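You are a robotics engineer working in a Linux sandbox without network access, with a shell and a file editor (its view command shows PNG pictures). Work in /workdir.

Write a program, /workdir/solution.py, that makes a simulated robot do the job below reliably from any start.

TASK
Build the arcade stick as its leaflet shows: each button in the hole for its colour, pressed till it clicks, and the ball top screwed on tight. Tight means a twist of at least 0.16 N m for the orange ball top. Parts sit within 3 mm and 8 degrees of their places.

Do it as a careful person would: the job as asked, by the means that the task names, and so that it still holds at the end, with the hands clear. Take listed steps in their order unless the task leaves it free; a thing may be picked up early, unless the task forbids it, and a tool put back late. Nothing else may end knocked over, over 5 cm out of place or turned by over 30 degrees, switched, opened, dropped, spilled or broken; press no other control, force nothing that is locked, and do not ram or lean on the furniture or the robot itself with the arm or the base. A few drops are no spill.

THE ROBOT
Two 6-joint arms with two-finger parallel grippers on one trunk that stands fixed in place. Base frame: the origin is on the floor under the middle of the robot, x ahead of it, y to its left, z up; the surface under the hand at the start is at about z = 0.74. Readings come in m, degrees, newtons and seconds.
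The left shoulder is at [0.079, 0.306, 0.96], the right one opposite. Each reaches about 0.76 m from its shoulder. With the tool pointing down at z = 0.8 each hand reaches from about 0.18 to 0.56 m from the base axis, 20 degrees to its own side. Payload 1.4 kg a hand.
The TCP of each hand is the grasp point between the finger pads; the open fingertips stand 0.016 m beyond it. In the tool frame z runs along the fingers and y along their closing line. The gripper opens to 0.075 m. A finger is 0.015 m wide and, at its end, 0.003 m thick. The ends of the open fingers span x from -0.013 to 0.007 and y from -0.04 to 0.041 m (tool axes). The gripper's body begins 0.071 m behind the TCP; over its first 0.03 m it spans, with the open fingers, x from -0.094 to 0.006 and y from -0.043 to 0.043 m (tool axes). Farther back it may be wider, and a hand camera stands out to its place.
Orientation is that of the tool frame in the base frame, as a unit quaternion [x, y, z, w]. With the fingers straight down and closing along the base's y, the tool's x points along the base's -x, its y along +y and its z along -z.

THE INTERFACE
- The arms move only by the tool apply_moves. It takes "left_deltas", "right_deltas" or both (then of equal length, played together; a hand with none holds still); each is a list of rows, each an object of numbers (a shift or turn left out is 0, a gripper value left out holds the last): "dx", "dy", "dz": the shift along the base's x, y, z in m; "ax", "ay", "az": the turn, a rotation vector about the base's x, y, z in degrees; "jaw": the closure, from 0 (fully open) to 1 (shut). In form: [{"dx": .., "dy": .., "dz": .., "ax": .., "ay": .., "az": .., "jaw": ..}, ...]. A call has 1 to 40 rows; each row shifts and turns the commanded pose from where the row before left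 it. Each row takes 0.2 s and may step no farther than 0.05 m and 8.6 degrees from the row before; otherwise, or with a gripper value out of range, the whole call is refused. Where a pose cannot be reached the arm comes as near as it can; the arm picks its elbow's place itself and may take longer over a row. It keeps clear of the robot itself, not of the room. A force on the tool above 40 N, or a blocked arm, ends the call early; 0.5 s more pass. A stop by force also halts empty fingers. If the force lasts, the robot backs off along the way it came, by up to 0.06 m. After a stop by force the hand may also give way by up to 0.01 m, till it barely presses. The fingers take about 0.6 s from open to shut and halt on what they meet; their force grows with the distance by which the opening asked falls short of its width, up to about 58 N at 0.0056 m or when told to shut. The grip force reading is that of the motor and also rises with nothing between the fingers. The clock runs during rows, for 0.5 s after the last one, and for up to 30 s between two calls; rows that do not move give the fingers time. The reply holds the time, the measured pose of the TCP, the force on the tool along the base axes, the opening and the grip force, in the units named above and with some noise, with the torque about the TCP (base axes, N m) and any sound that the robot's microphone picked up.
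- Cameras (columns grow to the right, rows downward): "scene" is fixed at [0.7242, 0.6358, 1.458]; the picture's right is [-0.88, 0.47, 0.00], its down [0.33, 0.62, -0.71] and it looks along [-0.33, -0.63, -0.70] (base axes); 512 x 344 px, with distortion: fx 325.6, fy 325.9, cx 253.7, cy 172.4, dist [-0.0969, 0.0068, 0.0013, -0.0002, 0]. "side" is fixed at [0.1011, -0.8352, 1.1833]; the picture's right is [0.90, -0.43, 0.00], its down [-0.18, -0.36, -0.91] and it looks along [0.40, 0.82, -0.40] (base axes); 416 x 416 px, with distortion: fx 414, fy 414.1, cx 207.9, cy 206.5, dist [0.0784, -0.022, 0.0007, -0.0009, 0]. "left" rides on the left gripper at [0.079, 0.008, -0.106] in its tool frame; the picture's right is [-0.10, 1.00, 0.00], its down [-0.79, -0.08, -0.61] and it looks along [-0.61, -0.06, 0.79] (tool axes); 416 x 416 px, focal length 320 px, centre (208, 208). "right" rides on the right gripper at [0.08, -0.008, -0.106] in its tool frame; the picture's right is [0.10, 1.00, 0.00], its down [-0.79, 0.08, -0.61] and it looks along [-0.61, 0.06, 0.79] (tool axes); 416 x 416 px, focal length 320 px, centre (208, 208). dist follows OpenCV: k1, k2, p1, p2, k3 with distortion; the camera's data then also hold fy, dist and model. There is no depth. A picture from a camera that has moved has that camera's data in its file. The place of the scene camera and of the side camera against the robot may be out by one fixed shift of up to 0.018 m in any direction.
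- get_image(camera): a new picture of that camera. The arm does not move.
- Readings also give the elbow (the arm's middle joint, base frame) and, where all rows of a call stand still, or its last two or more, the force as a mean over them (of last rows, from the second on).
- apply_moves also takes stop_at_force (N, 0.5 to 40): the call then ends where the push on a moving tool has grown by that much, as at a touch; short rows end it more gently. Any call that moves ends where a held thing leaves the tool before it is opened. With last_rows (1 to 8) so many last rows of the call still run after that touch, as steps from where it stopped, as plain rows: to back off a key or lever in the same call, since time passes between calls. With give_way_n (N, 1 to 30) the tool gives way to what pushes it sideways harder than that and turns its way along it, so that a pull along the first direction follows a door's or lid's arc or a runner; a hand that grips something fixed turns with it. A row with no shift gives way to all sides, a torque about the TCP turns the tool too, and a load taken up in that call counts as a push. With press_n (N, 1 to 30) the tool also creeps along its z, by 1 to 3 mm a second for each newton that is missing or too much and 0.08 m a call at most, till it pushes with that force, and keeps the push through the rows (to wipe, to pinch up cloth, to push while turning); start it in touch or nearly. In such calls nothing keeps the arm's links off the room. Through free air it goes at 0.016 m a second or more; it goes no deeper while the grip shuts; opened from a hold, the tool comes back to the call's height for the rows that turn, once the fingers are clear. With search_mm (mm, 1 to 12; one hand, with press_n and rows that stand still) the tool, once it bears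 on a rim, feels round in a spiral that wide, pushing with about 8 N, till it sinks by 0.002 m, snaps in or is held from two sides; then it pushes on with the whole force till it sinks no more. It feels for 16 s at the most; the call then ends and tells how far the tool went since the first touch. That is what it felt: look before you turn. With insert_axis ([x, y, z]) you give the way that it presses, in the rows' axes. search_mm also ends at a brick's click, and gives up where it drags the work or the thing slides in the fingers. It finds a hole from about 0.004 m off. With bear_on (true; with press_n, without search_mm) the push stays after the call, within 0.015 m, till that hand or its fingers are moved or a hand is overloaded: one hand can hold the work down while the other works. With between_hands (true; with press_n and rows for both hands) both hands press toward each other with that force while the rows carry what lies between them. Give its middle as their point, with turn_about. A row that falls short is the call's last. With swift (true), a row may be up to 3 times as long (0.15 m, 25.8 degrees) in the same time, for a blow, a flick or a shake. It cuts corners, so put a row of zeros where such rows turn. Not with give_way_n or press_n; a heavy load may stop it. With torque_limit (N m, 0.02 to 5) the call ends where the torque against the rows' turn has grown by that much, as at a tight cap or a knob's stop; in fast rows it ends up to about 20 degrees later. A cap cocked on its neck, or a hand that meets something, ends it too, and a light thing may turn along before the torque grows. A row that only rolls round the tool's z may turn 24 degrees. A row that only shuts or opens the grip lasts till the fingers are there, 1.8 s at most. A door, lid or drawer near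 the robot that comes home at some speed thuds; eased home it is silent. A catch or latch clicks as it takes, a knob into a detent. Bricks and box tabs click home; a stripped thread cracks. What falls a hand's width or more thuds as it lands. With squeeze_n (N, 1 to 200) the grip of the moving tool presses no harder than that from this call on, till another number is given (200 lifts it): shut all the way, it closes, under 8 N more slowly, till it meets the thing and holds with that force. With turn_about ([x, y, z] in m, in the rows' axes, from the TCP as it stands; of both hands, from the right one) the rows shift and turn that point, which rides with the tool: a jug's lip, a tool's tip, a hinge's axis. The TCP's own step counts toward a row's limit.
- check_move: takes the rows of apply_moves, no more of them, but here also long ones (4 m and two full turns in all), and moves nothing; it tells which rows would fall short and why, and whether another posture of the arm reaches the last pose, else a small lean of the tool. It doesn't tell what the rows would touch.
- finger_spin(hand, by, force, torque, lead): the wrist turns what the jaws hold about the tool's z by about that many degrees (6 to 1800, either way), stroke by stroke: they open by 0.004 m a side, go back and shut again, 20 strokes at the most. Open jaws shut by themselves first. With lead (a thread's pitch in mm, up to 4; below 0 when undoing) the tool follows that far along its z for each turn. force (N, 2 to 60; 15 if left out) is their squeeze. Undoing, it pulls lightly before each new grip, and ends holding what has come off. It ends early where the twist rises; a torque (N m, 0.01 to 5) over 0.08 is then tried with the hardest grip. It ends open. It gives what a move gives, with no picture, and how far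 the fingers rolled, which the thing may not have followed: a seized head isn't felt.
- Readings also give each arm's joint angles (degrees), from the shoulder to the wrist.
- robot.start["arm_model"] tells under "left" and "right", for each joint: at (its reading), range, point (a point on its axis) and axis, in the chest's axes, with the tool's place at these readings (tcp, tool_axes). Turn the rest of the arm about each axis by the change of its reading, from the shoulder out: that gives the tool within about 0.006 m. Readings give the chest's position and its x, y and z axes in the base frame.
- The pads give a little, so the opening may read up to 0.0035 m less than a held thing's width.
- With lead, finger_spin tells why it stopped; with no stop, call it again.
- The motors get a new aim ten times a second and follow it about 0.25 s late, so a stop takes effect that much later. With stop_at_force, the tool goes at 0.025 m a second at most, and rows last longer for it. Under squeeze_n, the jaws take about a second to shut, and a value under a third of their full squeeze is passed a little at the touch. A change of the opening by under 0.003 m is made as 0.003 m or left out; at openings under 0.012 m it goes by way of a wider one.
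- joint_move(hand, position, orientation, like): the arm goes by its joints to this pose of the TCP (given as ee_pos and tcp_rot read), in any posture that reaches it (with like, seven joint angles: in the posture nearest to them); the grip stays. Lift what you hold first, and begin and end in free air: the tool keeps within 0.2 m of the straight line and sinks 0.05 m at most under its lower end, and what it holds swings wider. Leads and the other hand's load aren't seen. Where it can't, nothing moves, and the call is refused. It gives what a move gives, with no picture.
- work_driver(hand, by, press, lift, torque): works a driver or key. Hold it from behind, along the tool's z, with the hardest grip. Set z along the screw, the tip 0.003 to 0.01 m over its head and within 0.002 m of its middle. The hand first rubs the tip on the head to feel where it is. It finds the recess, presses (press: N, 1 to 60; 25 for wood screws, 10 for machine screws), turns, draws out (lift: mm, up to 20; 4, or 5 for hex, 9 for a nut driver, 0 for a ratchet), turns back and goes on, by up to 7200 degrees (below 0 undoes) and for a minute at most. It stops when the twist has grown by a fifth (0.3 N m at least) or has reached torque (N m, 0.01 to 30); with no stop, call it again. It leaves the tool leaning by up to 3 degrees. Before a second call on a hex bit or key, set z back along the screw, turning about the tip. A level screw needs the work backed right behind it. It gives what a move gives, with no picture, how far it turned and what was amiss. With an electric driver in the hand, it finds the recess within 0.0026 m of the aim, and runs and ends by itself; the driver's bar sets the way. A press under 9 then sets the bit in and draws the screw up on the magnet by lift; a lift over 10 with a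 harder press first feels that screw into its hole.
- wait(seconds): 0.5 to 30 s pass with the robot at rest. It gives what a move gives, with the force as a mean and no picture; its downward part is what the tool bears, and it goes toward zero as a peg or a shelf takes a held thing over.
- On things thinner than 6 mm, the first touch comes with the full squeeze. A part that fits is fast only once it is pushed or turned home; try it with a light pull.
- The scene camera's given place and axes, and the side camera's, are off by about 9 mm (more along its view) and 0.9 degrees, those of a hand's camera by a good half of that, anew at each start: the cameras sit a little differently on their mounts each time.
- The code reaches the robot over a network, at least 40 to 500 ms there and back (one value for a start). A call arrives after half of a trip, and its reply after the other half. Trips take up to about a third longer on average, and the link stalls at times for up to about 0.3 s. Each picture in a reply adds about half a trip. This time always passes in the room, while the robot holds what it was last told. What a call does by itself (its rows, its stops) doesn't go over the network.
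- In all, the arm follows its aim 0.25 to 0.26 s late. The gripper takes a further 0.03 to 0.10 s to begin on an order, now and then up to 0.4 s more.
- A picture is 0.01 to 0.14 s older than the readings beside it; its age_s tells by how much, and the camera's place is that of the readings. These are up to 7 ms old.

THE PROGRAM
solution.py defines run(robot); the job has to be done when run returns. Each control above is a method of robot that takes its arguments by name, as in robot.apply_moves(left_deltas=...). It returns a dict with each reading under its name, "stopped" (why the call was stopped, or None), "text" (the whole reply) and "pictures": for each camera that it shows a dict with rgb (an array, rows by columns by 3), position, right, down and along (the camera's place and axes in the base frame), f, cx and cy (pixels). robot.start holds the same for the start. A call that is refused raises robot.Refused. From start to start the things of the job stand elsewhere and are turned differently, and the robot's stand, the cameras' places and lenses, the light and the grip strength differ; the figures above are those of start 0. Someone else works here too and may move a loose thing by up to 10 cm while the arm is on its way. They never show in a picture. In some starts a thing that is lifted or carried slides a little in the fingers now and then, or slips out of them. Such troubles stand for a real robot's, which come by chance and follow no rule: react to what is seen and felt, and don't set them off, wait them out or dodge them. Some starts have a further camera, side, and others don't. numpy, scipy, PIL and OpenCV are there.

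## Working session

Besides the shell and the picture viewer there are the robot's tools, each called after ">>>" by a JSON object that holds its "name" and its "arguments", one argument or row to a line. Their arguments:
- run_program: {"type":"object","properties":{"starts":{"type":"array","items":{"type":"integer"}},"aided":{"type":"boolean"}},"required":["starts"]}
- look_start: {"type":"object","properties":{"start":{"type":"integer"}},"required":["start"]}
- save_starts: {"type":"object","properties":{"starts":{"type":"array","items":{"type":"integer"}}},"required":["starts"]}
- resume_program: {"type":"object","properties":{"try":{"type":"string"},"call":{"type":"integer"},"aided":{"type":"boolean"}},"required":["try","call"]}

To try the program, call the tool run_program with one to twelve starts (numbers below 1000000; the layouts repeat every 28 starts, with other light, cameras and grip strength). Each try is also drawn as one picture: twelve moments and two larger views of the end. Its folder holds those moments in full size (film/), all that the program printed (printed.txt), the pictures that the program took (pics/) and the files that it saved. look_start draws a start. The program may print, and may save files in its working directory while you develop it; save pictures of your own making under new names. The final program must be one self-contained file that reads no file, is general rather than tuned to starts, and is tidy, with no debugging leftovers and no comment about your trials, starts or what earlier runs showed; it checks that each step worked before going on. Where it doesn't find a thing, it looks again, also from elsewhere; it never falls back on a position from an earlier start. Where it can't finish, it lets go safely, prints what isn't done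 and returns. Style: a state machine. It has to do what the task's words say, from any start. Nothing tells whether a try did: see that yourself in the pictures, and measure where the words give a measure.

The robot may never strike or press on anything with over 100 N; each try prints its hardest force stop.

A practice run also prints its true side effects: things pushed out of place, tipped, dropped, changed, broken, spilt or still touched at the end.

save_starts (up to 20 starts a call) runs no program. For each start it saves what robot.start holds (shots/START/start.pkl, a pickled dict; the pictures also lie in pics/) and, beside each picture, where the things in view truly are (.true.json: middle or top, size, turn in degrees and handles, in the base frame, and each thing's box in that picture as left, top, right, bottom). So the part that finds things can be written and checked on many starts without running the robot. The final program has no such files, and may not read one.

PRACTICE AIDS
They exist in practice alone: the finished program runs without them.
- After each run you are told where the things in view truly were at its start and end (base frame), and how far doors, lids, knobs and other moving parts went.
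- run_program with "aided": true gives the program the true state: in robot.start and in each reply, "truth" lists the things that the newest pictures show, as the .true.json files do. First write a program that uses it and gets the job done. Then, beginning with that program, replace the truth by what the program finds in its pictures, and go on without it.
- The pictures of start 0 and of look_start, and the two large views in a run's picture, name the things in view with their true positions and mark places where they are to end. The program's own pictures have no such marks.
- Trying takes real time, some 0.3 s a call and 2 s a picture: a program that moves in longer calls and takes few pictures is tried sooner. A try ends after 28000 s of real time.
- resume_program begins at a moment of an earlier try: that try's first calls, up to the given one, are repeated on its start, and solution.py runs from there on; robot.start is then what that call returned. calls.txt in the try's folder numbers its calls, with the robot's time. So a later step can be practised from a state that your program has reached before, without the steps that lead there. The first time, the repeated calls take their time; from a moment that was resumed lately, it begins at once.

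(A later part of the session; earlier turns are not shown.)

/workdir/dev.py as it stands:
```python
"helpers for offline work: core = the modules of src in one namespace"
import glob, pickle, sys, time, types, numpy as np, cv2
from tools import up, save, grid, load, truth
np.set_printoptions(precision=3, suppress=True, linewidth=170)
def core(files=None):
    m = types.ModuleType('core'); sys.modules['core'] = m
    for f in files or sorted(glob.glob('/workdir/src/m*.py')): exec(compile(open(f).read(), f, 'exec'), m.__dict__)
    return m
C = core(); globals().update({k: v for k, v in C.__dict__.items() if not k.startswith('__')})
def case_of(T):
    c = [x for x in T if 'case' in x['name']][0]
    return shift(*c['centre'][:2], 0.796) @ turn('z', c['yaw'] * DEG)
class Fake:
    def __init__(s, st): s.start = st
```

```bash
cd /workdir && cat src/m6_builder.py
```

```text
# ---------------------------------------------------------------------------------------------
# The state machine

ROUGH_SPREAD = np.array([20 * MM, 20 * MM, 0, 0, 0, 4 * DEG])    # of a first guess at the case
ROUGH_DOUBT = columns(*ROUGH_SPREAD)
MOST_SETBACKS = 9          # in one step
AWKWARD = 9                # the cost of a hold from which on it may pay to slide the case
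MOST_SLIDES = 3            # in one step
MOST_SHIFT, MOST_SWING = 41 * MM, 18 * DEG      # of the case, from where it stood


def levelled(case):
    return shift(*case[:2, 3], TABLE + CASE_HEIGHT) @ turn('z', bearing(case[:3, 0]))


def most_typical(fits):
    """Of several fits to one part, the one that the others bear out best."""
    axes = np.array([carry(fit.pose, np.outer([0, 30 * MM], UP)).ravel() for fit in fits])
    return fits[(length(axes[:, None] - axes) @ [fit.score ** 2 for fit in fits]).argmin()]


class Builder:
    """Each state is a method that returns the next state."""

    def __init__(self, robot):
        self.link, self.bench = Link(robot), Bench()
        self.hands = [Hand(Arm(self.link, side), self.bench) for side in SIDES]
        self.hand = self.hands[0]          # the one at work
        self.views, self.surveys = [], 0
        self.home = None                   # where the case stood before it was slid
        self.part = self.transfer = self.focus = None
        self.touched = False               # whether the step's part has been brought to its seat
        self.setbacks, self.insertions, self.slides = Counter(), Counter(), Counter()

    def run(self):
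        state = self.look_around
        while state:
            state = self.attempt(state)

    def attempt(self, state):
        try:
            return state()
        except (Setback, self.link.robot.Refused, ValueError, cv2.error) as setback:
            print(f'Setback: {setback}.')
            self.setbacks[self.progress] += 1
            return self.recover if self.setbacks[self.progress] <= MOST_SETBACKS else self.finish

    @property
    def progress(self):
        return len(self.bench.fitted)

    @property
    def step(self):
        return self.bench.steps[0]

    @property
    def arms(self):
        """The arms, the one at work first."""
        return [hand.arm for hand in sorted(self.hands, key=lambda hand: hand is not self.hand)]

    def use(self, arm):
        """Puts an arm to work, with the other out of its way."""
        for hand in self.hands:
            if hand.arm is not arm:
                hand.park()
        self.hand = next(hand for hand in self.hands if hand.arm is arm)
        return self.hand

    def hand_for(self, place):
        """The hand that is to look at a place."""
        return self.use(min(self.arms, key=lambda arm: length((place - arm.chain.base)[:2])
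                            + 0.06 * (arm is not self.hand.arm)))

    # -- getting to know the scene

    def look_around(self):
        swing = (0, 12, -10)[self.surveys % 3]
        self.views = [view for arm in self.arms for view in self.use(arm).survey(swing)]
        self.surveys += 1
        return self.find_case

    def sees_case(self, pose):
        """Looks closely for the case near a pose, and notes it if the printed rings bear it out."""
        self.bench.case, steps = pose, []
        least_matched, least_share = 180 - 4 * self.progress, 0.7 - 0.012 * self.progress
        for view in self.hand_for(pose[:3, 3]).views_of(pose[:3, 3], 0.27, 4):
            fit = fit_case(view, Guess(pose, ROUGH_DOUBT))
            if fit and fit.matched > least_matched and fit.share > least_share:
                moved = length(carry(fit.pose, RING_MIDDLES) - carry(pose, RING_MIDDLES)).max()
                if self.bench.terrain and moved < 2 * MM:
                    return True
                steps.append(step_between(pose, levelled(fit.pose)))
                self.views.append(view)
                if not view.arm.calibrated:
                    break
        if steps:
            self.bench.case = levelled(displaced(pose, np.median(steps, 0)))
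        return bool(steps)

    def find_case(self):
        self.hand.park()
        fixed = [View(self.link.call('get_image', camera=name)['pictures'][name])
                 for name in ('scene', 'side') if name in self.link.robot.start['pictures']]
        if self.bench.case is not None and self.sees_case(self.bench.case):
            return self.calibrate
        if any(map(self.sees_case, case_candidates(fixed + self.views)[:5])):
            return self.calibrate
        self.bench.case = None
        raise Setback('the case is not to be seen')

    def calibrate(self):
        """Has each arm look at the case from many postures, and fits its errors to what it sees."""
        for arm in self.arms:
            rough, earlier = self.bench.case, [view for view in self.views if view.arm is arm]
            close = list(self.use(arm).views_of(rough[:3, 3], 0.2, 3 if arm.calibrated else 7))
            self.views += close
            if arm.calibrated:
                continue
            spread = ROUGH_SPREAD * (1e-3 if any(other.calibrated for other in self.arms) else 1)
            arm.sightings, arm.finger_fit = [], fit_fingers(arm, close + earlier[::4])
            for view in close + earlier:
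                view.relocate()
                doubt = ROUGH_DOUBT / (1 + len(arm.sightings)) ** 2
                sighting = sight_case(view, Guess(self.bench.case, doubt))
                if sighting:
                    arm.sightings.append(sighting)
                    self.bench.case = arm.calibrate(rough, spread)
            if not arm.calibrated:
                raise Setback(f'the {arm.side} arm cannot be calibrated')
            arm.gains = white_balance(close, self.bench)
        for view in self.views:
            view.relocate()
        return self.take_stock

    def take_stock(self):
        bench = self.bench
        bench.loose, bench.terrain = [], None
        find_parts(self.views, bench, bench.missing(), habit=0.1)
        bench.terrain = Terrain(self.views, bench)
        if bench.rack is None:
            washers = (part.guess.pose for part in bench.loose if part.shape is WASHER)
            bench.rack = next(washers, None)
        return self.choose

    # -- fetching a part

    def choose(self):
        if not self.bench.steps:
            return self.finish
        seat = self.step.seat(self.bench.case)[:3, 3]
        parts = [part for part in self.bench.loose if part.name == self.step.name]
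        if not parts:
            self.focus = seat
            raise Setback(f'the {self.step.name} is not to be seen')
        self.part = min(parts, key=lambda part: length(part.place - seat))
        self.focus = self.part.place
        return self.plan if self.part.studied else self.study

    def study(self):
        """Looks at the part from several sides, to see just how it lies."""
        part, shape = self.part, self.part.shape
        nearest, yaw = 0.14 + shape.hull()[:, 0].max(), bearing(part.guess.pose[:3, 0])
        count = 4 if shape is BALL else 2
        views = list(self.hand_for(part.place).views_of(part.place, nearest, count))
        fit = examine(views, self.bench, shape, part.place[:2], yaw, 0.04, part)
        if fit is None or fit.score < 0.35:
            self.bench.loose.remove(part)
            raise Setback(f'the {part.name} is not where it was seen')
        foot = -part.guess.pose[:3, 2]
        part.guess, part.studied = fit, True
        if shape is WASHER and on_rails(fit.pose):
            self.bench.rack = fit.pose = along_rails(views, fit.pose)
        if shape is REST and shows_underside(views, fit.pose):
            fit.pose = fit.pose @ shift(z=shape.height) @ turn('x', np.pi)
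        if shape is BALL:
            axis = -find_hole(views, self.bench, part.place, foot)
            turned = turn('z', bearing(axis)) @ turn('y', np.arctan2(length(axis[:2]), axis[2]))
            fit.pose = shape.resting(shift(*part.place) @ turned @ shift(*-shape.middle),
                                     ground(self.bench, part.place[:2]))
        return self.plan

    def plan(self):
        bench, step, part = self.bench, self.step, self.part
        if self.slides[self.progress] < MOST_SLIDES and self.awkward_steps():
            self.slides[self.progress] += 1
            return self.make_room
        tilt = tilt_of(part.guess.pose)
        self.transfer = plan_transfer(
            self.arms, step, part.guess.pose, step.seat(bench.case, step.release),
            lambda: spots_for(bench, part, lying=tilt > 45 * DEG), bench.solids(part),
            direct=part.shape is not BALL or tilt < DEG)
        if self.transfer.cost == np.inf:
            bench.loose.remove(part)
            raise Setback(f'the {part.name} is out of reach')
        return self.pick

    def awkwardness(self, step, bench):
        """The cost of the harder end of a step: taking its part, or holding it at its seat."""
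        part = self.part if step is self.step else next(
            (part for part in bench.loose if part.name == step.name), None)
        poses = [step.seat(bench.case, step.release)] + ([part.guess.pose] if part else [])
        return max(min((holding_costs(arm, step.shape, pose, bench.solids(part))[0]
                        + grasp_costs(arm, step.shape)).min() for arm in self.arms)
                   for pose in poses)

    def awkward_steps(self):
        """The steps for which the case had better stand elsewhere. It is best slid by its bare
        shaft, and never by the ball, so the steps after the cover are thought of in time."""
        steps = {COVER: self.bench.steps, REST: []}.get(self.step.shape, [self.step])
        return [step for step in steps if self.awkwardness(step, self.bench) > AWKWARD]

    def make_room(self):
        """Slides the case a little, if that brings a part or its seat within reach."""
        bench, steps = self.bench, self.awkward_steps()
        self.home = bench.case if self.home is None else self.home

        def cost(way):
            moved = bench.with_case(dragged(bench.case, way))
            step = step_between(self.home, moved.case)
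            gap = min(moved.case_solid().distance(carry(part.guess.pose, part.shape.hull())).min()
                      for part in bench.loose)
            too_far = length(step[:3]) > MOST_SHIFT or length(step[3:]) > MOST_SWING
            if way.any() and (too_far or gap < 6 * MM):
                return np.inf
            return (sum(min(self.awkwardness(step, moved), 30) for step in steps)
                    + length(way) / (20 * MM) + (2 + 6 * max(1 - gap / (20 * MM), 0)) * way.any())

        ways = np.vstack([np.zeros(3)] + [circle(far * MM, 0, 18) for far in (8, 18, 28, 38)])
        way = min(ways, key=cost)
        covered = self.step.shape in (WASHER, BALL)
        height, beyond = (38 * MM, 12 * MM) if covered else (24 * MM, 6 * MM)
        handle = carry(bench.case, np.r_[STICK, height][None])[0]
        touch = plan_touch(self.arms, handle, beyond, SHAFT_OPENING, bench.solids())
        if not way.any() or touch is None:
            self.slides[self.progress] = MOST_SLIDES
            return self.plan
        self.use(touch[0]).drag(touch[1], way)
        bench.case = dragged(bench.case, way)
        return self.plan if self.sees_case(bench.case) else self.look_around

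    def pick(self):
        self.use(self.transfer.arm).take(self.part, self.transfer.take)
        return self.bring if self.transfer.spot is None else self.hand_over

    def hand_over(self):
        """Sets the part down where it can be taken in a better way."""
        tool = plan_delivery(self.hand.arm, self.hand.part, self.transfer.spot, self.bench.solids())
        if tool is None:
            return self.put_aside
        self.hand.set_down(tool)
        return self.choose

    def put_aside(self):
        hand, bench = self.hand, self.bench
        for lying in (False, True):
            spots = spots_for(bench, hand.part, lying)
            tool = plan_delivery(hand.arm, hand.part, spots, bench.solids())
            if tool is not None:
                hand.set_down(tool)
                return self.reassess
        raise Setback(f'there is no place for the {hand.part.name}')

    # -- fitting it

    def bring(self):
        hand, step = self.hand, self.step
        seat = step.seat(self.bench.case, step.release)
        tool = plan_delivery(hand.arm, hand.part, seat, self.bench.solids(), step.care)
        if self.insertions[hand.part] >= 2 and step.shape is BALL:
            hand.try_other_foot()
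        if tool is None or self.insertions[hand.part] >= 2:
            return self.put_aside
        self.insertions[hand.part] += 1
        self.focus, self.touched = seat[:3, 3], True
        hand.insert(step, tool)
        return self.inspect

    def seated(self, leeway, evidence=0.0):
        """Whether the views, on top of the evidence given, speak for the part being in its seat.
        If it is seen askew there, it is noted as loose."""
        step, fits = self.step, []
        for view in itertools.chain([self.hand.look()], self.views_of_seat()):
            lead, askew = fit_at_seat(view, self.bench, step, leeway)
            evidence += lead
            if evidence > 0.08:
                break
            fits += filter(None, [askew])
        if evidence <= 0 and len(fits) > 1 and step.shape is not BALL:
            self.bench.loose.append(Part(step.name, step.shape, most_typical(fits), studied=True))
        return evidence > 0

    def views_of_seat(self):
        place = self.step.seat(self.bench.case)[:3, 3]
        yield from self.hand_for(place).views_of(place, 0.17, 3)

    def inspect(self):
        if not self.seated(self.step.leeway):
            raise Setback(f'the {self.step.name} is not in its seat')
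        return self.secure

    def secure(self):
        ways = {BIG_BUTTON: self.press, SMALL_BUTTON: self.press, BALL: self.screw}
        return ways.get(self.step.shape, self.tick_off)

    def press(self):
        step = self.step
        cap = step.seat(self.bench.case)[:3, 3] + (step.shape.height + MM) * UP
        touch = plan_touch(self.arms, cap, FINGERTIP, 0, self.bench.solids())
        if touch is None or not self.use(touch[0]).press(touch[1]):
            raise Setback(f'the {step.name} has not clicked')
        return self.tick_off

    def screw(self):
        step = self.step
        centre = step.seat(self.bench.case, (step.home + step.release) / 2)[:3, 3] + BALL.middle
        plan = plan_stroke(self.arms, centre, BALL_OPENING, self.bench.solids())
        if plan is None:
            raise Setback('no arm can turn the ball top')
        self.use(plan[0]).screw(plan[1])
        if not self.seated(0):
            raise Setback('the ball top is not down on the shaft')
        return self.tick_off

    def tick_off(self):
        print(f'Fitted: {self.step.name}.')
        self.bench.fitted.append(self.step)
        self.touched = False
        for hand in self.hands:
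            hand.target, hand.arm.shunned = None, []
        return self.choose

    # -- when something has gone wrong

    def recover(self):
        """Gets the hand clear, and sees to it that the next try is made in another posture."""
        hand = self.hand
        if hand.part and hand.has_lost():
            self.focus = hand.arm.pose[:3, 3]
        elif hand.target is not None:
            hand.arm.shunned.append(hand.target)
        hand.target = None
        hand.get_clear()
        return self.bring if hand.part else self.reassess

    def reassess(self):
        bench = self.bench
        if bench.terrain is None or bench.case is None or not self.sees_case(bench.case):
            return self.look_around
        return self.search

    def search(self):
        """Looks for a missing part: in its seat, round the place of the trouble, all over."""
        bench, step = self.bench, self.step
        if self.touched and step.name in bench.missing() and self.seated(step.leeway, -0.1):
            return self.secure
        if step.name in bench.missing():
            focus = np.r_[self.focus[:2], ground(bench, self.focus[:2])]
            views = list(self.hand_for(focus).views_of(focus, 0.28, 4))
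            find_parts(views, bench, bench.missing(), habit=0.04)
        return self.look_around if step.name in bench.missing() else self.choose

    def finish(self):
        """Sets down what is held, gets the hands out of the way and tells what is not done."""
        for action in (self.put_aside, self.put_aside, self.hand.lay_down):
            self.attempt(self.hand.get_clear)
            if self.hand.part is None:
                break
            self.attempt(action)
        for hand in self.hands:
            self.attempt(hand.park)
        left = ', '.join(step.name for step in self.bench.steps)
        print(f'Not done: {left}.' if left else 'The arcade stick is built.')


def run(robot):
    Builder(robot).run()
```

```bash
cd /workdir && ls runs | tail -14 && cat g2.py wrap.py gb.sh && grep -v colour runs/046_start181/trace.txt | grep -n -i -E "drag|blocked|make_room|Setback" | head -30
```

```text
045_start162
045_start163
046_start164
046_start165
046_start166
046_start167
046_start172
046_start175
046_start177
046_start178
046_start181
046_start184
046_start187
046_start189
def main(R):
    b = Builder(R); b.run(); return b

import pickle, time, traceback, io, os
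np.set_printoptions(precision=2, suppress=True, linewidth=170)
mm = lambda d: (np.array(d) * 1e3).round(1)
class Logged:
    def __init__(s, robot): s.r = robot; s.start = robot.start; s.Refused = robot.Refused; s.log = [('start', None, robot.start)]; s.off = 0
    def __getattr__(s, n):
        def f(**k):
            try: r = getattr(s.r, n)(**k)
            except s.Refused as e: s.log.append((n, k, {'text': 'REFUSED ' + str(e)})); raise
            s.log.append((n, k, dict(r, pictures={c: {a: b for a, b in p.items() if a != 'rgb'} for c, p in r.get('pictures', {}).items()}))); return r
        return f
    def n(s): return len(s.log) - 1 + s.off
    def dump(s): pickle.dump(s.log, open('log.pkl', 'wb'))
def name_of(t):
    n = t['name']
    return n.replace('small ', '').replace('arcade ', '') if 'button' in n else next((k for k in ('shaft cover', 'dust washer', 'ball top', 'palm rest') if k in n), None)
SHARED = STEPS + [BIG_BUTTON, SMALL_BUTTON, COVER, WASHER, BALL, REST, BIG_BUTTON.head, SMALL_BUTTON.head, BOARD]
class Pk(pickle.Pickler):
    def persistent_id(s, o):
        if isinstance(o, Link): return 'link'
        if isinstance(o, type) and o.__module__ == Link.__module__: return o.__name__
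        if isinstance(o, (Step, Shape)): return next(k for k, x in enumerate(SHARED) if x is o)
class Up(pickle.Unpickler):
    def persistent_load(s, k): return s.link if k == 'link' else globals()[k] if isinstance(k, str) else SHARED[k]
def freeze(o): f = io.BytesIO(); Pk(f).dump(o); return f.getvalue()
def thaw(b, link): u = Up(io.BytesIO(b)); u.link = link; return u.load()
FITS, TRACE, SNAPS = [], [], {}
def note(*a): TRACE.append('%d %s' % (ROBOT.n(), ' '.join(map(str, a))))
_look = Hand.look
def look(s): v = _look(s); v.n = ROBOT.n(); return v
Hand.look = look
_fit_part = fit_part
def fit_part(view, shape, guess, draws=30, blur=np.zeros((6, 0))):
    f = _fit_part(view, shape, guess, draws, blur)
    if STATE not in ('take_stock',): FITS.append(dict(i=getattr(view, 'n', 0), side=view.arm.side, state=STATE, pose=view.pose, tool=view.tool, opening=view.opening, shape=next(k for k, x in enumerate(SHARED) if x is shape), guess=(guess.pose, guess.doubt), blur=blur, draws=draws, fit=f.pose, doubt=f.doubt, seen=f.seen, score=f.score, surprise=f.surprise))
    return f
STATE = ''
_has = has_colour
def has_colour(view, points, colour, bg):
    r = _has(view, points, colour, bg)
    inside = cv2.fillConvexPoly(0 * view.hidden, cv2.convexHull(np.int32(view.project(points))), 1); around = cv2.dilate(inside, np.ones((25, 25))) - inside
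    inside, around = (view.rgb[mask > view.hidden] for mask in (inside, around))
    if len(inside) and len(around): logs = np.log(np.median(inside, 0) + 8); note('   colour', colour, r, (logs[::2] - logs[1]).round(2), '%.2f' % (logs.mean() - np.log(np.percentile(around, 30) + 8)))
    return r
_follow = Arm.follow
def follow(s, path, **k):
    r = _follow(s, path, **k)
    if r and 'torque_limit' in k:
        T = ROBOT.get_image(camera='scene').get('truth') or []
        note('   stop', r[:60], [(t['yaw'], t['foot_top_z'][0]) for t in T if 'ball' in t['name'] or 'case' in t['name']]); YAWS.append([t['yaw'] for t in T if 'ball' in t['name']])
    return r
Arm.follow = follow; YAWS = []
def traced(name):
    f = getattr(Builder, name)
    def g(s):
        global STATE
        STATE = name; n0, t0, k0 = ROBOT.n(), time.time(), len(FITS)
        if name in ('choose', 'secure', 'recover', 'bring', 'plan') or name == 'take_stock':
            d = dict(s.__dict__, views=[]); tr = s.bench.terrain
            if tr is not None:
                if not hasattr(tr, 'key'): tr.key = len(SNAPS); SNAPS['terrain', tr.key] = freeze(tr)
                s.bench.terrain = tr.key
            SNAPS[n0, name] = freeze(d); s.bench.terrain = tr
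        out = ''
        try: return f(s)
        except Exception as e: out = 'SETBACK ' + str(e)[:150]; raise
        finally:
            if name == 'plan' and s.transfer and not out: out = '%s cost %.1f lean %.0f %s' % (s.transfer.arm.side, s.transfer.cost, 180 - tilt_of(s.transfer.take) / DEG, 'direct' if s.transfer.spot is None else 'spot')
            if name == 'choose' and s.bench.steps: out = '=== ' + s.step.name + ' ' + out
            if ROBOT.n() > n0 or out: TRACE.append('%d-%d %s %.0fs %s %s' % (n0, ROBOT.n(), name, time.time() - t0, ' '.join('%.2f/%.1f' % (x['score'], x['surprise']) for x in FITS[k0:][-6:]), out))
    setattr(Builder, name, g)
for n in 'look_around find_case calibrate take_stock choose study plan make_room pick hand_over put_aside bring inspect secure press screw tick_off recover reassess search finish'.split(): traced(n)
def verdict(b):
    T = b.link.call('get_image', camera='scene').get('truth')
    if not T: return 'no truth'
    if 'side' in ROBOT.start['pictures']: T = T + b.link.call('get_image', camera='side')['truth']
    c = next(t for t in T if 'case' in t['name']); case = shift(*c['centre'][:2], 0.796) @ turn('z', c['yaw'] * DEG); bad = []; worst = 0
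    for st in STEPS:
        want = st.seat(case)[:3, 3] + st.shape.height / 2 * UP
        L = [(length(t['centre'] - want), t['tilt']) for t in T if name_of(t) == st.name]
        d, tilt = min(L, default=(9, 0))
        if d > 0.0032 or min(tilt, 180 - tilt) > 6: bad.append('%s %.0f/%d' % (st.name, d * 1e3, tilt))
        else: worst = max(worst, d)
    return 'off: %s; worst of the rest %.1f' % (bad, worst * 1e3)
def run(robot):
    global ROBOT
    R = ROBOT = Logged(robot); t0 = time.time(); b = None
    try:
        b = main(R)
    finally:
        R.dump(); pickle.dump(FITS, open('fits.pkl', 'wb')); pickle.dump(SNAPS, open('snaps.pkl', 'wb')); open('trace.txt', 'w').write('\n'.join(TRACE) + '\n')
def resumed(R, run, call, name):
    S = pickle.load(open(f'/workdir/runs/{run}/snaps.pkl', 'rb')); first = pickle.load(open(f'/workdir/runs/{run}/log.pkl', 'rb'))[0][2]
    now = R.start; R.start = {**first, **now, 'pictures': first['pictures']}; R.log[0] = ('start', None, R.start); R.off = call
    b = Builder.__new__(Builder); link = Link(R); b.__dict__.update(thaw(S[call, name], link))
    if b.bench.terrain is not None: b.bench.terrain = thaw(S['terrain', b.bench.terrain], link); del b.bench.terrain.key; t = b.bench.terrain; t.bounds = np.r_[MAP_CORNER, TABLE] + np.outer([0, 2 * CELL], t.field.shape)
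    if b.bench.rack is not None and b.bench.rack.ndim == 1: b.bench.rack = shift(*b.bench.rack)
    for h in b.hands: h.__dict__.setdefault('target', None); h.arm.__dict__.setdefault('gains', np.ones(3))
    return b
def go(b, state):
    first = b.look_around
    def once(): del b.look_around; return state
    b.look_around = once; b.run()
_print = print
def print(*a):
    if not str(a[0]).startswith('Fitted'): _print(*a)
cd /workdir; cat src/m*.py wrap.py $1 > solution.py && python3 -c "import solution"
6:96-100 pick 6s 0.29/2.5 SETBACK the white button is not where it was seen
30:185-199 make_room 41s  SETBACK the right arm stopped in row 4 (right hand): the arm was blocked; the commanded pose is now the measured one
35:211-228 make_room 32s  SETBACK the right arm stopped in row 4 (right hand): the arm was blocked; the commanded pose is now the measured one
69:366-378 pick 6s 0.68/0.6 0.61/3.1 0.46/0.6 0.43/1.7 0.64/1.8 0.42/1.4 SETBACK the hand does not get at the blue button
86:429-439 pick 4s 0.52/1.0 0.42/2.5 0.26/1.9 0.28/1.3 0.24/2.8 SETBACK the yellow button is not where it was seen
```

```bash
cd /workdir && cat lg.py | head -120; cat t12.py
```

```text
from dev import *
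import json
SHARED = STEPS + [BIG_BUTTON, SMALL_BUTTON, COVER, WASHER, BALL, REST, BIG_BUTTON.head, SMALL_BUTTON.head, BOARD]
def rdir(run):
    run=str(run); return sorted(glob.glob('/workdir/runs/%s*'%run if '_' not in run else '/workdir/runs/'+run))[0]
def log(run): return pickle.load(open(rdir(run)+'/log.pkl','rb'))
def extra(r): return [l.split('; the commanded')[0] for l in r['text'].split('\n') if not l.startswith(('clock','left_','right_','chest')) and 'joints allow' not in l]
import functools,os
@functools.cache
def picmap(run):
    F=sorted((f for f in glob.glob(rdir(run)+'/pics/*.png') if not os.path.basename(f).startswith('000')),key=lambda f:int(os.path.basename(f).split('_')[0]))
    N=[int(l.split()[0]) for l in open(rdir(run)+'/calls.txt') if 'get_image' in l]
    return dict(zip(N[::-1],F[::-1]))
def picture(run,i):
    f=picmap(run)[i]; return dict(json.load(open(f[:-3]+'json')),rgb=cv2.imread(f)[...,::-1].copy())
def pics(run,idx,k=1,crop=None,cols=4,name='v/a.png',gamma=0.7):
    ims=[]
    for i in idx:
        im=picture(run,i)['rgb']
        if crop: im=im[crop[1]:crop[3],crop[0]:crop[2]]
        im=(255*(up(im,k)/255.).clip(0,1)**gamma).astype(np.uint8); cv2.putText(im,str(i),(4,16),0,0.6,(255,255,0),2); ims.append(im)
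    save(name,grid(ims,cols))
class FakeArm:
    def __init__(s,m): s.m=m
    def mount(s): return s.m
def fits(run,a=0,b=10**6):
    F=[d for d in pickle.load(open(rdir(run)+'/fits.pkl','rb')) if a<=d['i']<=b]; P={}
    for d in F:
        P.setdefault(d['i'],None); P[d['i']]=P[d['i']] or picture(run,d['i'])
        v=View(P[d['i']]); v.pose=d['pose']; v.opening=d['opening']; v.arm=FakeArm(invert(d['tool'])@d['pose'])
        v.hide((carry(d['tool'],p) for p in hand_pieces(v.opening)),1); d['view']=v; d['shape']=SHARED[d['shape']]
    return F
def draw(v,shape,pose,size=300,txt='',half=None,dots=True):
    P=v.project(carry(pose,shape.hull())).clip(0,415); c=(P.min(0)+P.max(0))/2; half=half or max((P.max(0)-P.min(0)).max()*0.75,12); k=size/2/half
    M=np.array([[k,0,size/2-k*c[0]],[0,k,size/2-k*c[1]]]); im=cv2.warpAffine(v.rgb,M,(size,size),flags=cv2.INTER_CUBIC)
    im=(255*(im/max(np.percentile(im,98),1)).clip(0,1)**0.7).astype(np.uint8)
    if dots:
      for u in seen_edges(v,shape,pose)[1]: cv2.circle(im,tuple(np.rint((M@np.r_[u,1])*8).astype(int)),8,(255,0,255),-1,shift=3)
    im=np.ascontiguousarray(im[::-1,::-1]); cv2.putText(im,txt,(3,14),0,0.45,(0,255,255),1); return im
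def showfits(F,size=220,cols=7,name='v/a.png',**k):
    save(name,grid([draw(d['view'],d['shape'],d['seen'],size,'%d %s s%.2f u%.1f'%(d['i'],d['state'][:4],d['score'],d['surprise']),**k) for d in F],cols))
import io
class Up(pickle.Unpickler):
    def persistent_load(s,k): return s.link if k=='link' else getattr(C,k) if isinstance(k,str) else SHARED[k]
def thaw(b,link): u=Up(io.BytesIO(b)); u.link=link; return u.load()
def snap(run,call):
    "the builder at the last snapshot at or before the call"
    S=pickle.load(open(rdir(run)+'/snaps.pkl','rb')); L=log(run); link=Link(Fake(L[0][2]))
    key=[k for k in S if k[0]!='terrain' and k[0]<=call][-1]
    for x in L[1:key[0]+1]: link.state.update(x[2])
    b=Builder.__new__(Builder); b.__dict__.update(thaw(S[key],link))
    if b.bench.terrain is not None: b.bench.terrain=thaw(S['terrain',b.bench.terrain],link); t=b.bench.terrain; t.bounds=np.r_[MAP_CORNER,TABLE]+np.outer([0,2*CELL],t.field.shape)
    if b.bench.rack is not None and b.bench.rack.ndim==1: b.bench.rack=shift(*b.bench.rack)
    for h in b.hands:
        h.arm.chain=Chain(L[0][2],h.arm.side); h.arm.__dict__.setdefault('gains',np.ones(3)); h.arm.__dict__.setdefault('picture_offset',np.zeros(3)); h.__dict__.setdefault('target',None)
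    b.L,b.run_name=L,run; return b
def resnap(run,call):
    "a snapshot with the arms calibrated anew"
    S=pickle.load(open(rdir(run)+'/snaps.pkl','rb')); a=snap(run,min(k[0] for k in S if k[1]=='choose')); b=snap(run,call)
    for h,g in zip(a.hands,b.hands):
        h.arm.calibrate(a.bench.case,ROUGH_SPREAD*1e-3); g.arm.errors,g.arm.error_spread=h.arm.errors,h.arm.error_spread
    return b
def view_at(b,i):
    side=b.L[i][1]['camera']
    for x in b.L[1:i]: b.link.state.update(x[2])
    v=View(picture(b.run_name,i),b.hands[SIDES.index(side)].arm); v.n=i; return v
if __name__=='__main__':
    cmd,run,a,b=sys.argv[1],sys.argv[2],int(sys.argv[3]),int(sys.argv[4])
    if cmd=='fits':
        F=fits(run,a,b); best={}
        for d in F:
            if d['i'] not in best or d['score']>best[d['i']]['score']: best[d['i']]=d
        showfits(F if len(F)<=14 else list(best.values())[:28])
    if cmd=='pics': pics(run,[i for i in range(a,b+1) if i in picmap(run)][:12])
    if cmd=='calls':
        L=log(run); off=int(sys.argv[5]) if len(sys.argv)>5 else 0
        for i in range(a,b+1):
            n,k,r=L[i-off]
            if n=='apply_moves':
                h='left' if 'left_deltas' in k else 'right'; rows=k[h+'_deltas']
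                print(i,h[0],len(rows),'d',np.round([1e3*sum(x[c] for x in rows) for c in ('dx','dy','dz')],1),'jaw %.2f'%rows[0]['jaw'] if 'jaw' in rows[0] else '','p',np.round(np.array(r.get(h+'_ee_pos',0))*1e3,1),'F',r.get(h+'_wrist_force'),'Tz',r.get(h+'_ft_torque',[0]*3)[2],'w %.1f'%(1e3*r.get(h+'_gripper_width',0)),*extra(r))
            else: print(i,n,*extra(r)[:1]*(n!='get_image'))
from lg import *
def trace(run,side,a,b):
    L=log(run); st=L[0][2]; ch=Chain(st,side)
    rd=lambda r: rigid(Rotation.from_quat(r[side+'_tcp_rot']).as_matrix(), r[side+'_ee_pos'])
    cmd=rd(st); ref=None
    for i,(n,k,r) in enumerate(L[:b+1]):
        if n=='joint_move' and k['hand']==side: cmd=rigid(Rotation.from_quat(k['orientation']).as_matrix(),k['position'])
        if n!='apply_moves' or side+'_deltas' not in k:
            if i>=a: print(i,n)
            continue
        for x in k[side+'_deltas']: cmd=displaced(cmd,np.array([x.get(a,0) for a in ('dx','dy','dz','ax','ay','az')])*ROW_UNITS)
        if i>=a:
            p=rd(r); ref=p if ref is None else ref
            h=turn('z',ch.inverse(p)[0])[:3,:3]
            print(i,'n%2d'%len(k[side+'_deltas']),'p(rad,tan,z)',(h@(p[:3,3]-ref[:3,3])*1e3).round(1),'cmd-p',(h@(cmd[:3,3]-p[:3,3])*1e3).round(1),'dq',((ch.inverse(cmd)-ch.inverse(p))/DEG).round(2),'F',(h@r[side+'_wrist_force']).round(1),'w %.1f'%(r[side+'_gripper_width']*1e3),r['stopped'] or '',r.get('heard') or '')
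        if r['stopped']: cmd=rd(r)
if __name__=='__main__': trace(sys.argv[1],sys.argv[2],int(sys.argv[3]),int(sys.argv[4]))
```

```bash
cd /workdir && export OMP_NUM_THREADS=1 && python3 t12.py 046_start181 right 186 245 | cut -c1-230; grep -v colour runs/046_start181/trace.txt | sed -n 28,48p
```

```text
186 n10 p(rad,tan,z) [0. 0. 0.] cmd-p [0.9 1.2 1.6] dq [-0.15 -0.13 -0.19  0.08  0.11  0.16] F [2.9 0.4 0.2] w 31.8  
187 get_image
188 n20 p(rad,tan,z) [  2.    4.1 -44.2] cmd-p [-0.1 -0.2 -2.8] dq [ 0.01  0.61 -0.3   0.11 -0.03 -0.01] F [-0.   0.6  0.2] w 31.8  
189 n 1 p(rad,tan,z) [  1.8   4.  -43.9] cmd-p [ 0.1  0.2 -0.3] dq [-0.02  0.05 -0.01 -0.04  0.   -0.02] F [-0.3  0.4 -0.2] w 31.8  
190 n 1 p(rad,tan,z) [  2.2   2.6 -44.1] cmd-p [-0.3  1.5 -0.1] dq [-0.06 -0.05  0.11 -0.07  0.36 -0.08] F [0.  0.2 0.9] w 8.4  
191 n12 p(rad,tan,z) [ -1.3   4.8 -42.2] cmd-p [-30.3   7.6  -2.1] dq [-0.97 -0.04  1.    5.68  0.25 -1.13] F [ 5.3 -3.4  0. ] w 8.8  
192 n 4 p(rad,tan,z) [ -1.6   5.3 -42.5] cmd-p [-41.1   8.9  -2.6] dq [-1.01  0.11  1.26  7.77  0.68 -1.15] F [ 5.4 -4.2 -0.4] w 8.8  
193 n 4 p(rad,tan,z) [ -1.8   5.7 -42.5] cmd-p [-51.8  10.3  -2.9] dq [-1.07  0.28  1.55  9.79  1.11 -1.19] F [ 7.1 -3.5  0.6] w 8.8  
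194 n 4 p(rad,tan,z) [ -2.3   5.9 -42.7] cmd-p [-62.2  11.9  -2.6] dq [-1.18  0.4   1.89 11.71  1.48 -1.26] F [ 6.9 -4.1 -1.4] w 8.8  
195 n 4 p(rad,tan,z) [ -2.6   6.3 -42.6] cmd-p [-72.7  13.2  -2. ] dq [-1.18  0.57  2.2  13.7   2.03 -1.14] F [10.5 -4.6  0.6] w 8.8  
196 n 4 p(rad,tan,z) [ -2.9   6.5 -42.8] cmd-p [-83.   14.6  -0.8] dq [-1.32  0.79  2.4  15.81  2.34 -1.24] F [12.2 -4.8 -0.9] w 8.8  
197 n 4 p(rad,tan,z) [ -3.5   7.  -43.1] cmd-p [-93.1  15.8   1. ] dq [-1.45  0.84  2.81 17.66  2.57 -1.33] F [12.5 -6.5 -0.2] w 8.8  
198 n 4 p(rad,tan,z) [ -3.9   7.3 -43.1] cmd-p [-103.1   17.1    3. ] dq [-1.48  0.92  3.26 19.48  3.07 -1.3 ] F [13.9 -5.8  0.3] w 8.8  
199 n 4 p(rad,tan,z) [ -2.1   4.5 -42.6] cmd-p [-115.1   21.1    4.9] dq [-1.85  1.45  3.12 22.41  3.88 -1.47] F [-0.9 -1.4  1.9] w 8.8 stopped in row 4 (right hand): the arm was blocked; the commanded pose is now the measured one
200 n 1 p(rad,tan,z) [ -2.4   4.6 -42.6] cmd-p [ 0.3 -0.1  0. ] dq [ 0.01  0.06 -0.1   0.04  0.01  0.12] F [-0.3 -1.5  0.6] w 8.8  
201 n 1 p(rad,tan,z) [ -6.7   6.9 -42.6] cmd-p [ 4.7 -2.4  0. ] dq [ 0.14  0.05 -0.08 -1.01 -0.46  0.18] F [-0.5 -0.2  0. ] w 20.6  
202 n 6 p(rad,tan,z) [-12.9   8.5  22.2] cmd-p [ 6.4 -2.2  4.6] dq [ 0.14 -0.5  -0.38 -0.93 -0.37  0.24] F [ 0.2  0.1 -0.8] w 20.6  
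203 joint_move
204 n 5 p(rad,tan,z) [ 29.5 -70.8  55.4] cmd-p [ 1.5 -0.4  2.3] dq [-0.05 -0.21 -0.15 -0.16 -0.21  0.18] F [-0.   0.6 -0.2] w 74.9  
205 get_image
206 n28 p(rad,tan,z) [ -41.6 -119.3   25.6] cmd-p [-0.8  0.6  1.3] dq [-0.08 -0.44  0.09  0.18  0.05 -0.01] F [ 0.   0.1 -0.5] w 74.9  
207 get_image
208 n22 p(rad,tan,z) [-37.3  45.4  28.2] cmd-p [0.4 1.1 0.7] dq [-0.33  0.1  -0.28  0.39 -0.37 -0.5 ] F [-0.7  0.1 -1.2] w 74.9  
209 get_image
210 n37 p(rad,tan,z) [ 67.9 -12.3  62.5] cmd-p [ 0.9  0.3 -0. ] dq [-0.12  0.44 -0.65  0.41 -0.23  0.15] F [ 2.4 -0.9  0.1] w 74.9  
211 get_image
212 n20 p(rad,tan,z) [-3.3  2.4  0.4] cmd-p [0.  0.2 1.3] dq [ 0.04 -0.44  0.35 -0.3   0.12 -0.14] F [2.  0.2 0.3] w 31.8  
213 get_image
214 n20 p(rad,tan,z) [ -1.9   2.4 -45.5] cmd-p [-0.6  0.3 -1.9] dq [-0.1   0.1   0.32 -0.36 -0.14 -0.16] F [-1.   0.9  0.6] w 31.8  
215 n 1 p(rad,tan,z) [ -2.3   2.4 -45.4] cmd-p [ 0.4 -0.  -0.1] dq [ 0.04 -0.04  0.07 -0.16  0.1   0.04] F [-0.7 -0.3  0.4] w 31.8  
216 n 1 p(rad,tan,z) [ -1.2   3.3 -45. ] cmd-p [-0.7 -0.9 -0.5] dq [ 0.1  -0.08  0.27 -0.17 -0.11  0.  ] F [-0.3 -1.  -0.4] w 8.4  
217 n 9 p(rad,tan,z) [ -3.4   6.  -43.9] cmd-p [-21.7   5.3  -1.2] dq [-0.78 -0.4   1.26  3.48 -0.07 -0.92] F [ 5.7 -2.3  0.3] w 8.8  
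218 n 4 p(rad,tan,z) [ -4.2   6.6 -43.9] cmd-p [-31.8   6.8  -2.2] dq [-0.82  0.2   0.88  6.08  0.34 -1.07] F [ 5.1 -3.6 -0.3] w 8.8  
219 n 4 p(rad,tan,z) [ -4.5   7.1 -44.2] cmd-p [-42.4   8.3  -2.5] dq [-0.93  0.29  1.25  7.99  0.67 -1.28] F [ 5.1 -3.7  0.2] w 8.8  
220 n 4 p(rad,tan,z) [ -4.8   7.3 -44.3] cmd-p [-52.9   9.9  -2.4] dq [-1.1   0.51  1.44 10.09  0.89 -1.45] F [ 6.6 -3.1 -0.4] w 8.8  
221 n 4 p(rad,tan,z) [ -5.2   7.9 -44.1] cmd-p [-63.3  11.4  -2.2] dq [-1.14  0.63  1.86 11.9   1.34 -1.61] F [ 9.4 -4.4 -0.2] w 8.8  
222 n 4 p(rad,tan,z) [ -5.7   8.3 -44.3] cmd-p [-73.4  12.9  -1.2] dq [-1.21  0.75  2.2  13.79  1.78 -1.79] F [10.3 -5.3 -0.6] w 8.8  
223 n 4 p(rad,tan,z) [ -5.9   8.6 -44.3] cmd-p [-83.6  14.5   0.1] dq [-1.33  0.87  2.59 15.66  2.1  -2.01] F [12.1 -6.1 -2.2] w 8.8  
224 n 4 p(rad,tan,z) [ -6.2   8.9 -44.5] cmd-p [-93.8  15.9   2.1] dq [-1.46  0.94  2.98 17.56  2.42 -2.24] F [13.6 -5.8 -1.2] w 8.8  
225 n 4 p(rad,tan,z) [ -9.   10.2 -44.3] cmd-p [-101.1   16.5    4.1] dq [-1.53  1.21  3.17 19.05  2.56 -2.37] F [14.7 -5.9 -0.3] w 8.8  
226 n 4 p(rad,tan,z) [-14.5  11.7 -45.2] cmd-p [-105.7   17.1    7.6] dq [-1.48  1.24  3.41 19.99  2.94 -2.29] F [13.  -4.9 -0.4] w 8.8  
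227 n 4 p(rad,tan,z) [-20.8  13.4 -45.1] cmd-p [-109.1   17.6   10.6] dq [-1.42  1.53  3.42 20.89  3.31 -2.2 ] F [14.3 -5.1  0.4] w 8.4  
228 n 4 p(rad,tan,z) [-20.2  10.6 -44.7] cmd-p [-119.2   21.9   13.6] dq [-1.59  1.75  3.74 23.02  4.62 -2.26] F [ 0.3 -0.4  0.7] w 8.4 stopped in row 4 (right hand): the arm was blocked; the commanded pose is now the measured one
229 n 1 p(rad,tan,z) [-20.7  10.7 -44.6] cmd-p [ 0.5 -0.2 -0.1] dq [ 0.01 -0.08  0.14 -0.28 -0.04 -0.09] F [ 1.  -1.   0.3] w 8.4  
230 n 1 p(rad,tan,z) [-23.8  11.3 -44.6] cmd-p [ 3.6 -0.8 -0.1] dq [-0.04 -0.03  0.   -0.84 -0.4  -0.13] F [-0.8  0.5  0.6] w 20.6  
231 n 6 p(rad,tan,z) [-31.5  13.1  21. ] cmd-p [ 8.1 -2.4  4.8] dq [ 0.31 -0.06 -1.21 -0.44 -0.19 -0.16] F [ 1.1 -0.6 -0.1] w 20.6  
232 joint_move
233 n 6 p(rad,tan,z) [ 25.2 -38.9  55.8] cmd-p [ 0.3 -0.9  0.2] dq [ 0.06 -0.13  0.17 -0.27 -0.22 -0.29] F [ 1.3  0.  -0.1] w 74.5  
234 get_image
235 n27 p(rad,tan,z) [ -10.9 -143.9   19.5] cmd-p [ 0.6 -0.   0.6] dq [ 0.1  -0.36  0.45 -0.73  0.18 -0.06] F [0.4 0.5 1.5] w 74.5  
236 get_image
237 n40 p(rad,tan,z) [34.3 20.2 19.8] cmd-p [ 0.3  0.3 -0.7] dq [-0.05  0.26 -0.25  0.19 -0.04 -0.13] F [-0.7 -0.2  0.8] w 74.5  
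238 n12 p(rad,tan,z) [101.   50.7  24.1] cmd-p [ 0.1 -0.  -0.4] dq [-0.14  0.49 -0.65  0.7  -0.4  -0.59] F [-1.1 -0.2  0.2] w 74.5  
239 get_image
240 n22 p(rad,tan,z) [106.3 -87.9  66. ] cmd-p [-0.5  0.2 -1.3] dq [ 0.03 -0.14  0.57 -0.31  0.15  0.06] F [-2.8  0.  -1.2] w 74.5  
241 get_image
242 n40 p(rad,tan,z) [ 280.7 -386.4  125.7] cmd-p [0.2 0.6 0.3] dq [ 0.07 -0.06 -0.02 -0.05  0.23 -0.27] F [ 0.8 -0.   0.4] w 74.5  
243 n 2 p(rad,tan,z) [ 293.9 -385.   124.7] cmd-p [0.5 0.2 0. ] dq [ 0.05  0.08 -0.09 -0.03  0.1  -0.15] F [ 0.7 -0.2 -0.6] w 74.5  
244 apply_moves
245 apply_moves
185-185 choose 0s  === yellow button 
185-185 plan 0s  right cost 2.6 lean 0 direct
185-199 make_room 41s  SETBACK the right arm stopped in row 4 (right hand): the arm was blocked; the commanded pose is now the measured one
199-202 recover 1s  
202-211 reassess 6s  
211-211 choose 0s  === yellow button 
211-211 plan 0s  right cost 2.6 lean 0 direct
211-228 make_room 32s  SETBACK the right arm stopped in row 4 (right hand): the arm was blocked; the commanded pose is now the measured one
228-231 recover 1s  
231-241 reassess 6s  
241-241 choose 0s  === yellow button 
241-241 plan 6s  left cost 11.3 lean 50 direct
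241-259 pick 10s 0.58/0.2 0.57/0.9 0.47/1.8 0.42/1.7 0.46/2.2 0.44/0.5 
259-265 put_aside 6s 0.55/1.3 0.55/0.9 0.55/0.6 
265-271 reassess 5s  
271-271 choose 0s  === yellow button 
271-271 plan 1s  right cost 3.9 lean 15 direct
271-281 pick 5s 0.58/0.5 0.47/2.1 0.30/0.8 
281-289 bring 5s 0.37/1.9 0.36/0.8 0.36/0.5 
289-290 inspect 1s 0.66/0.8 0.70/3.9 
290-294 press 4s  
```

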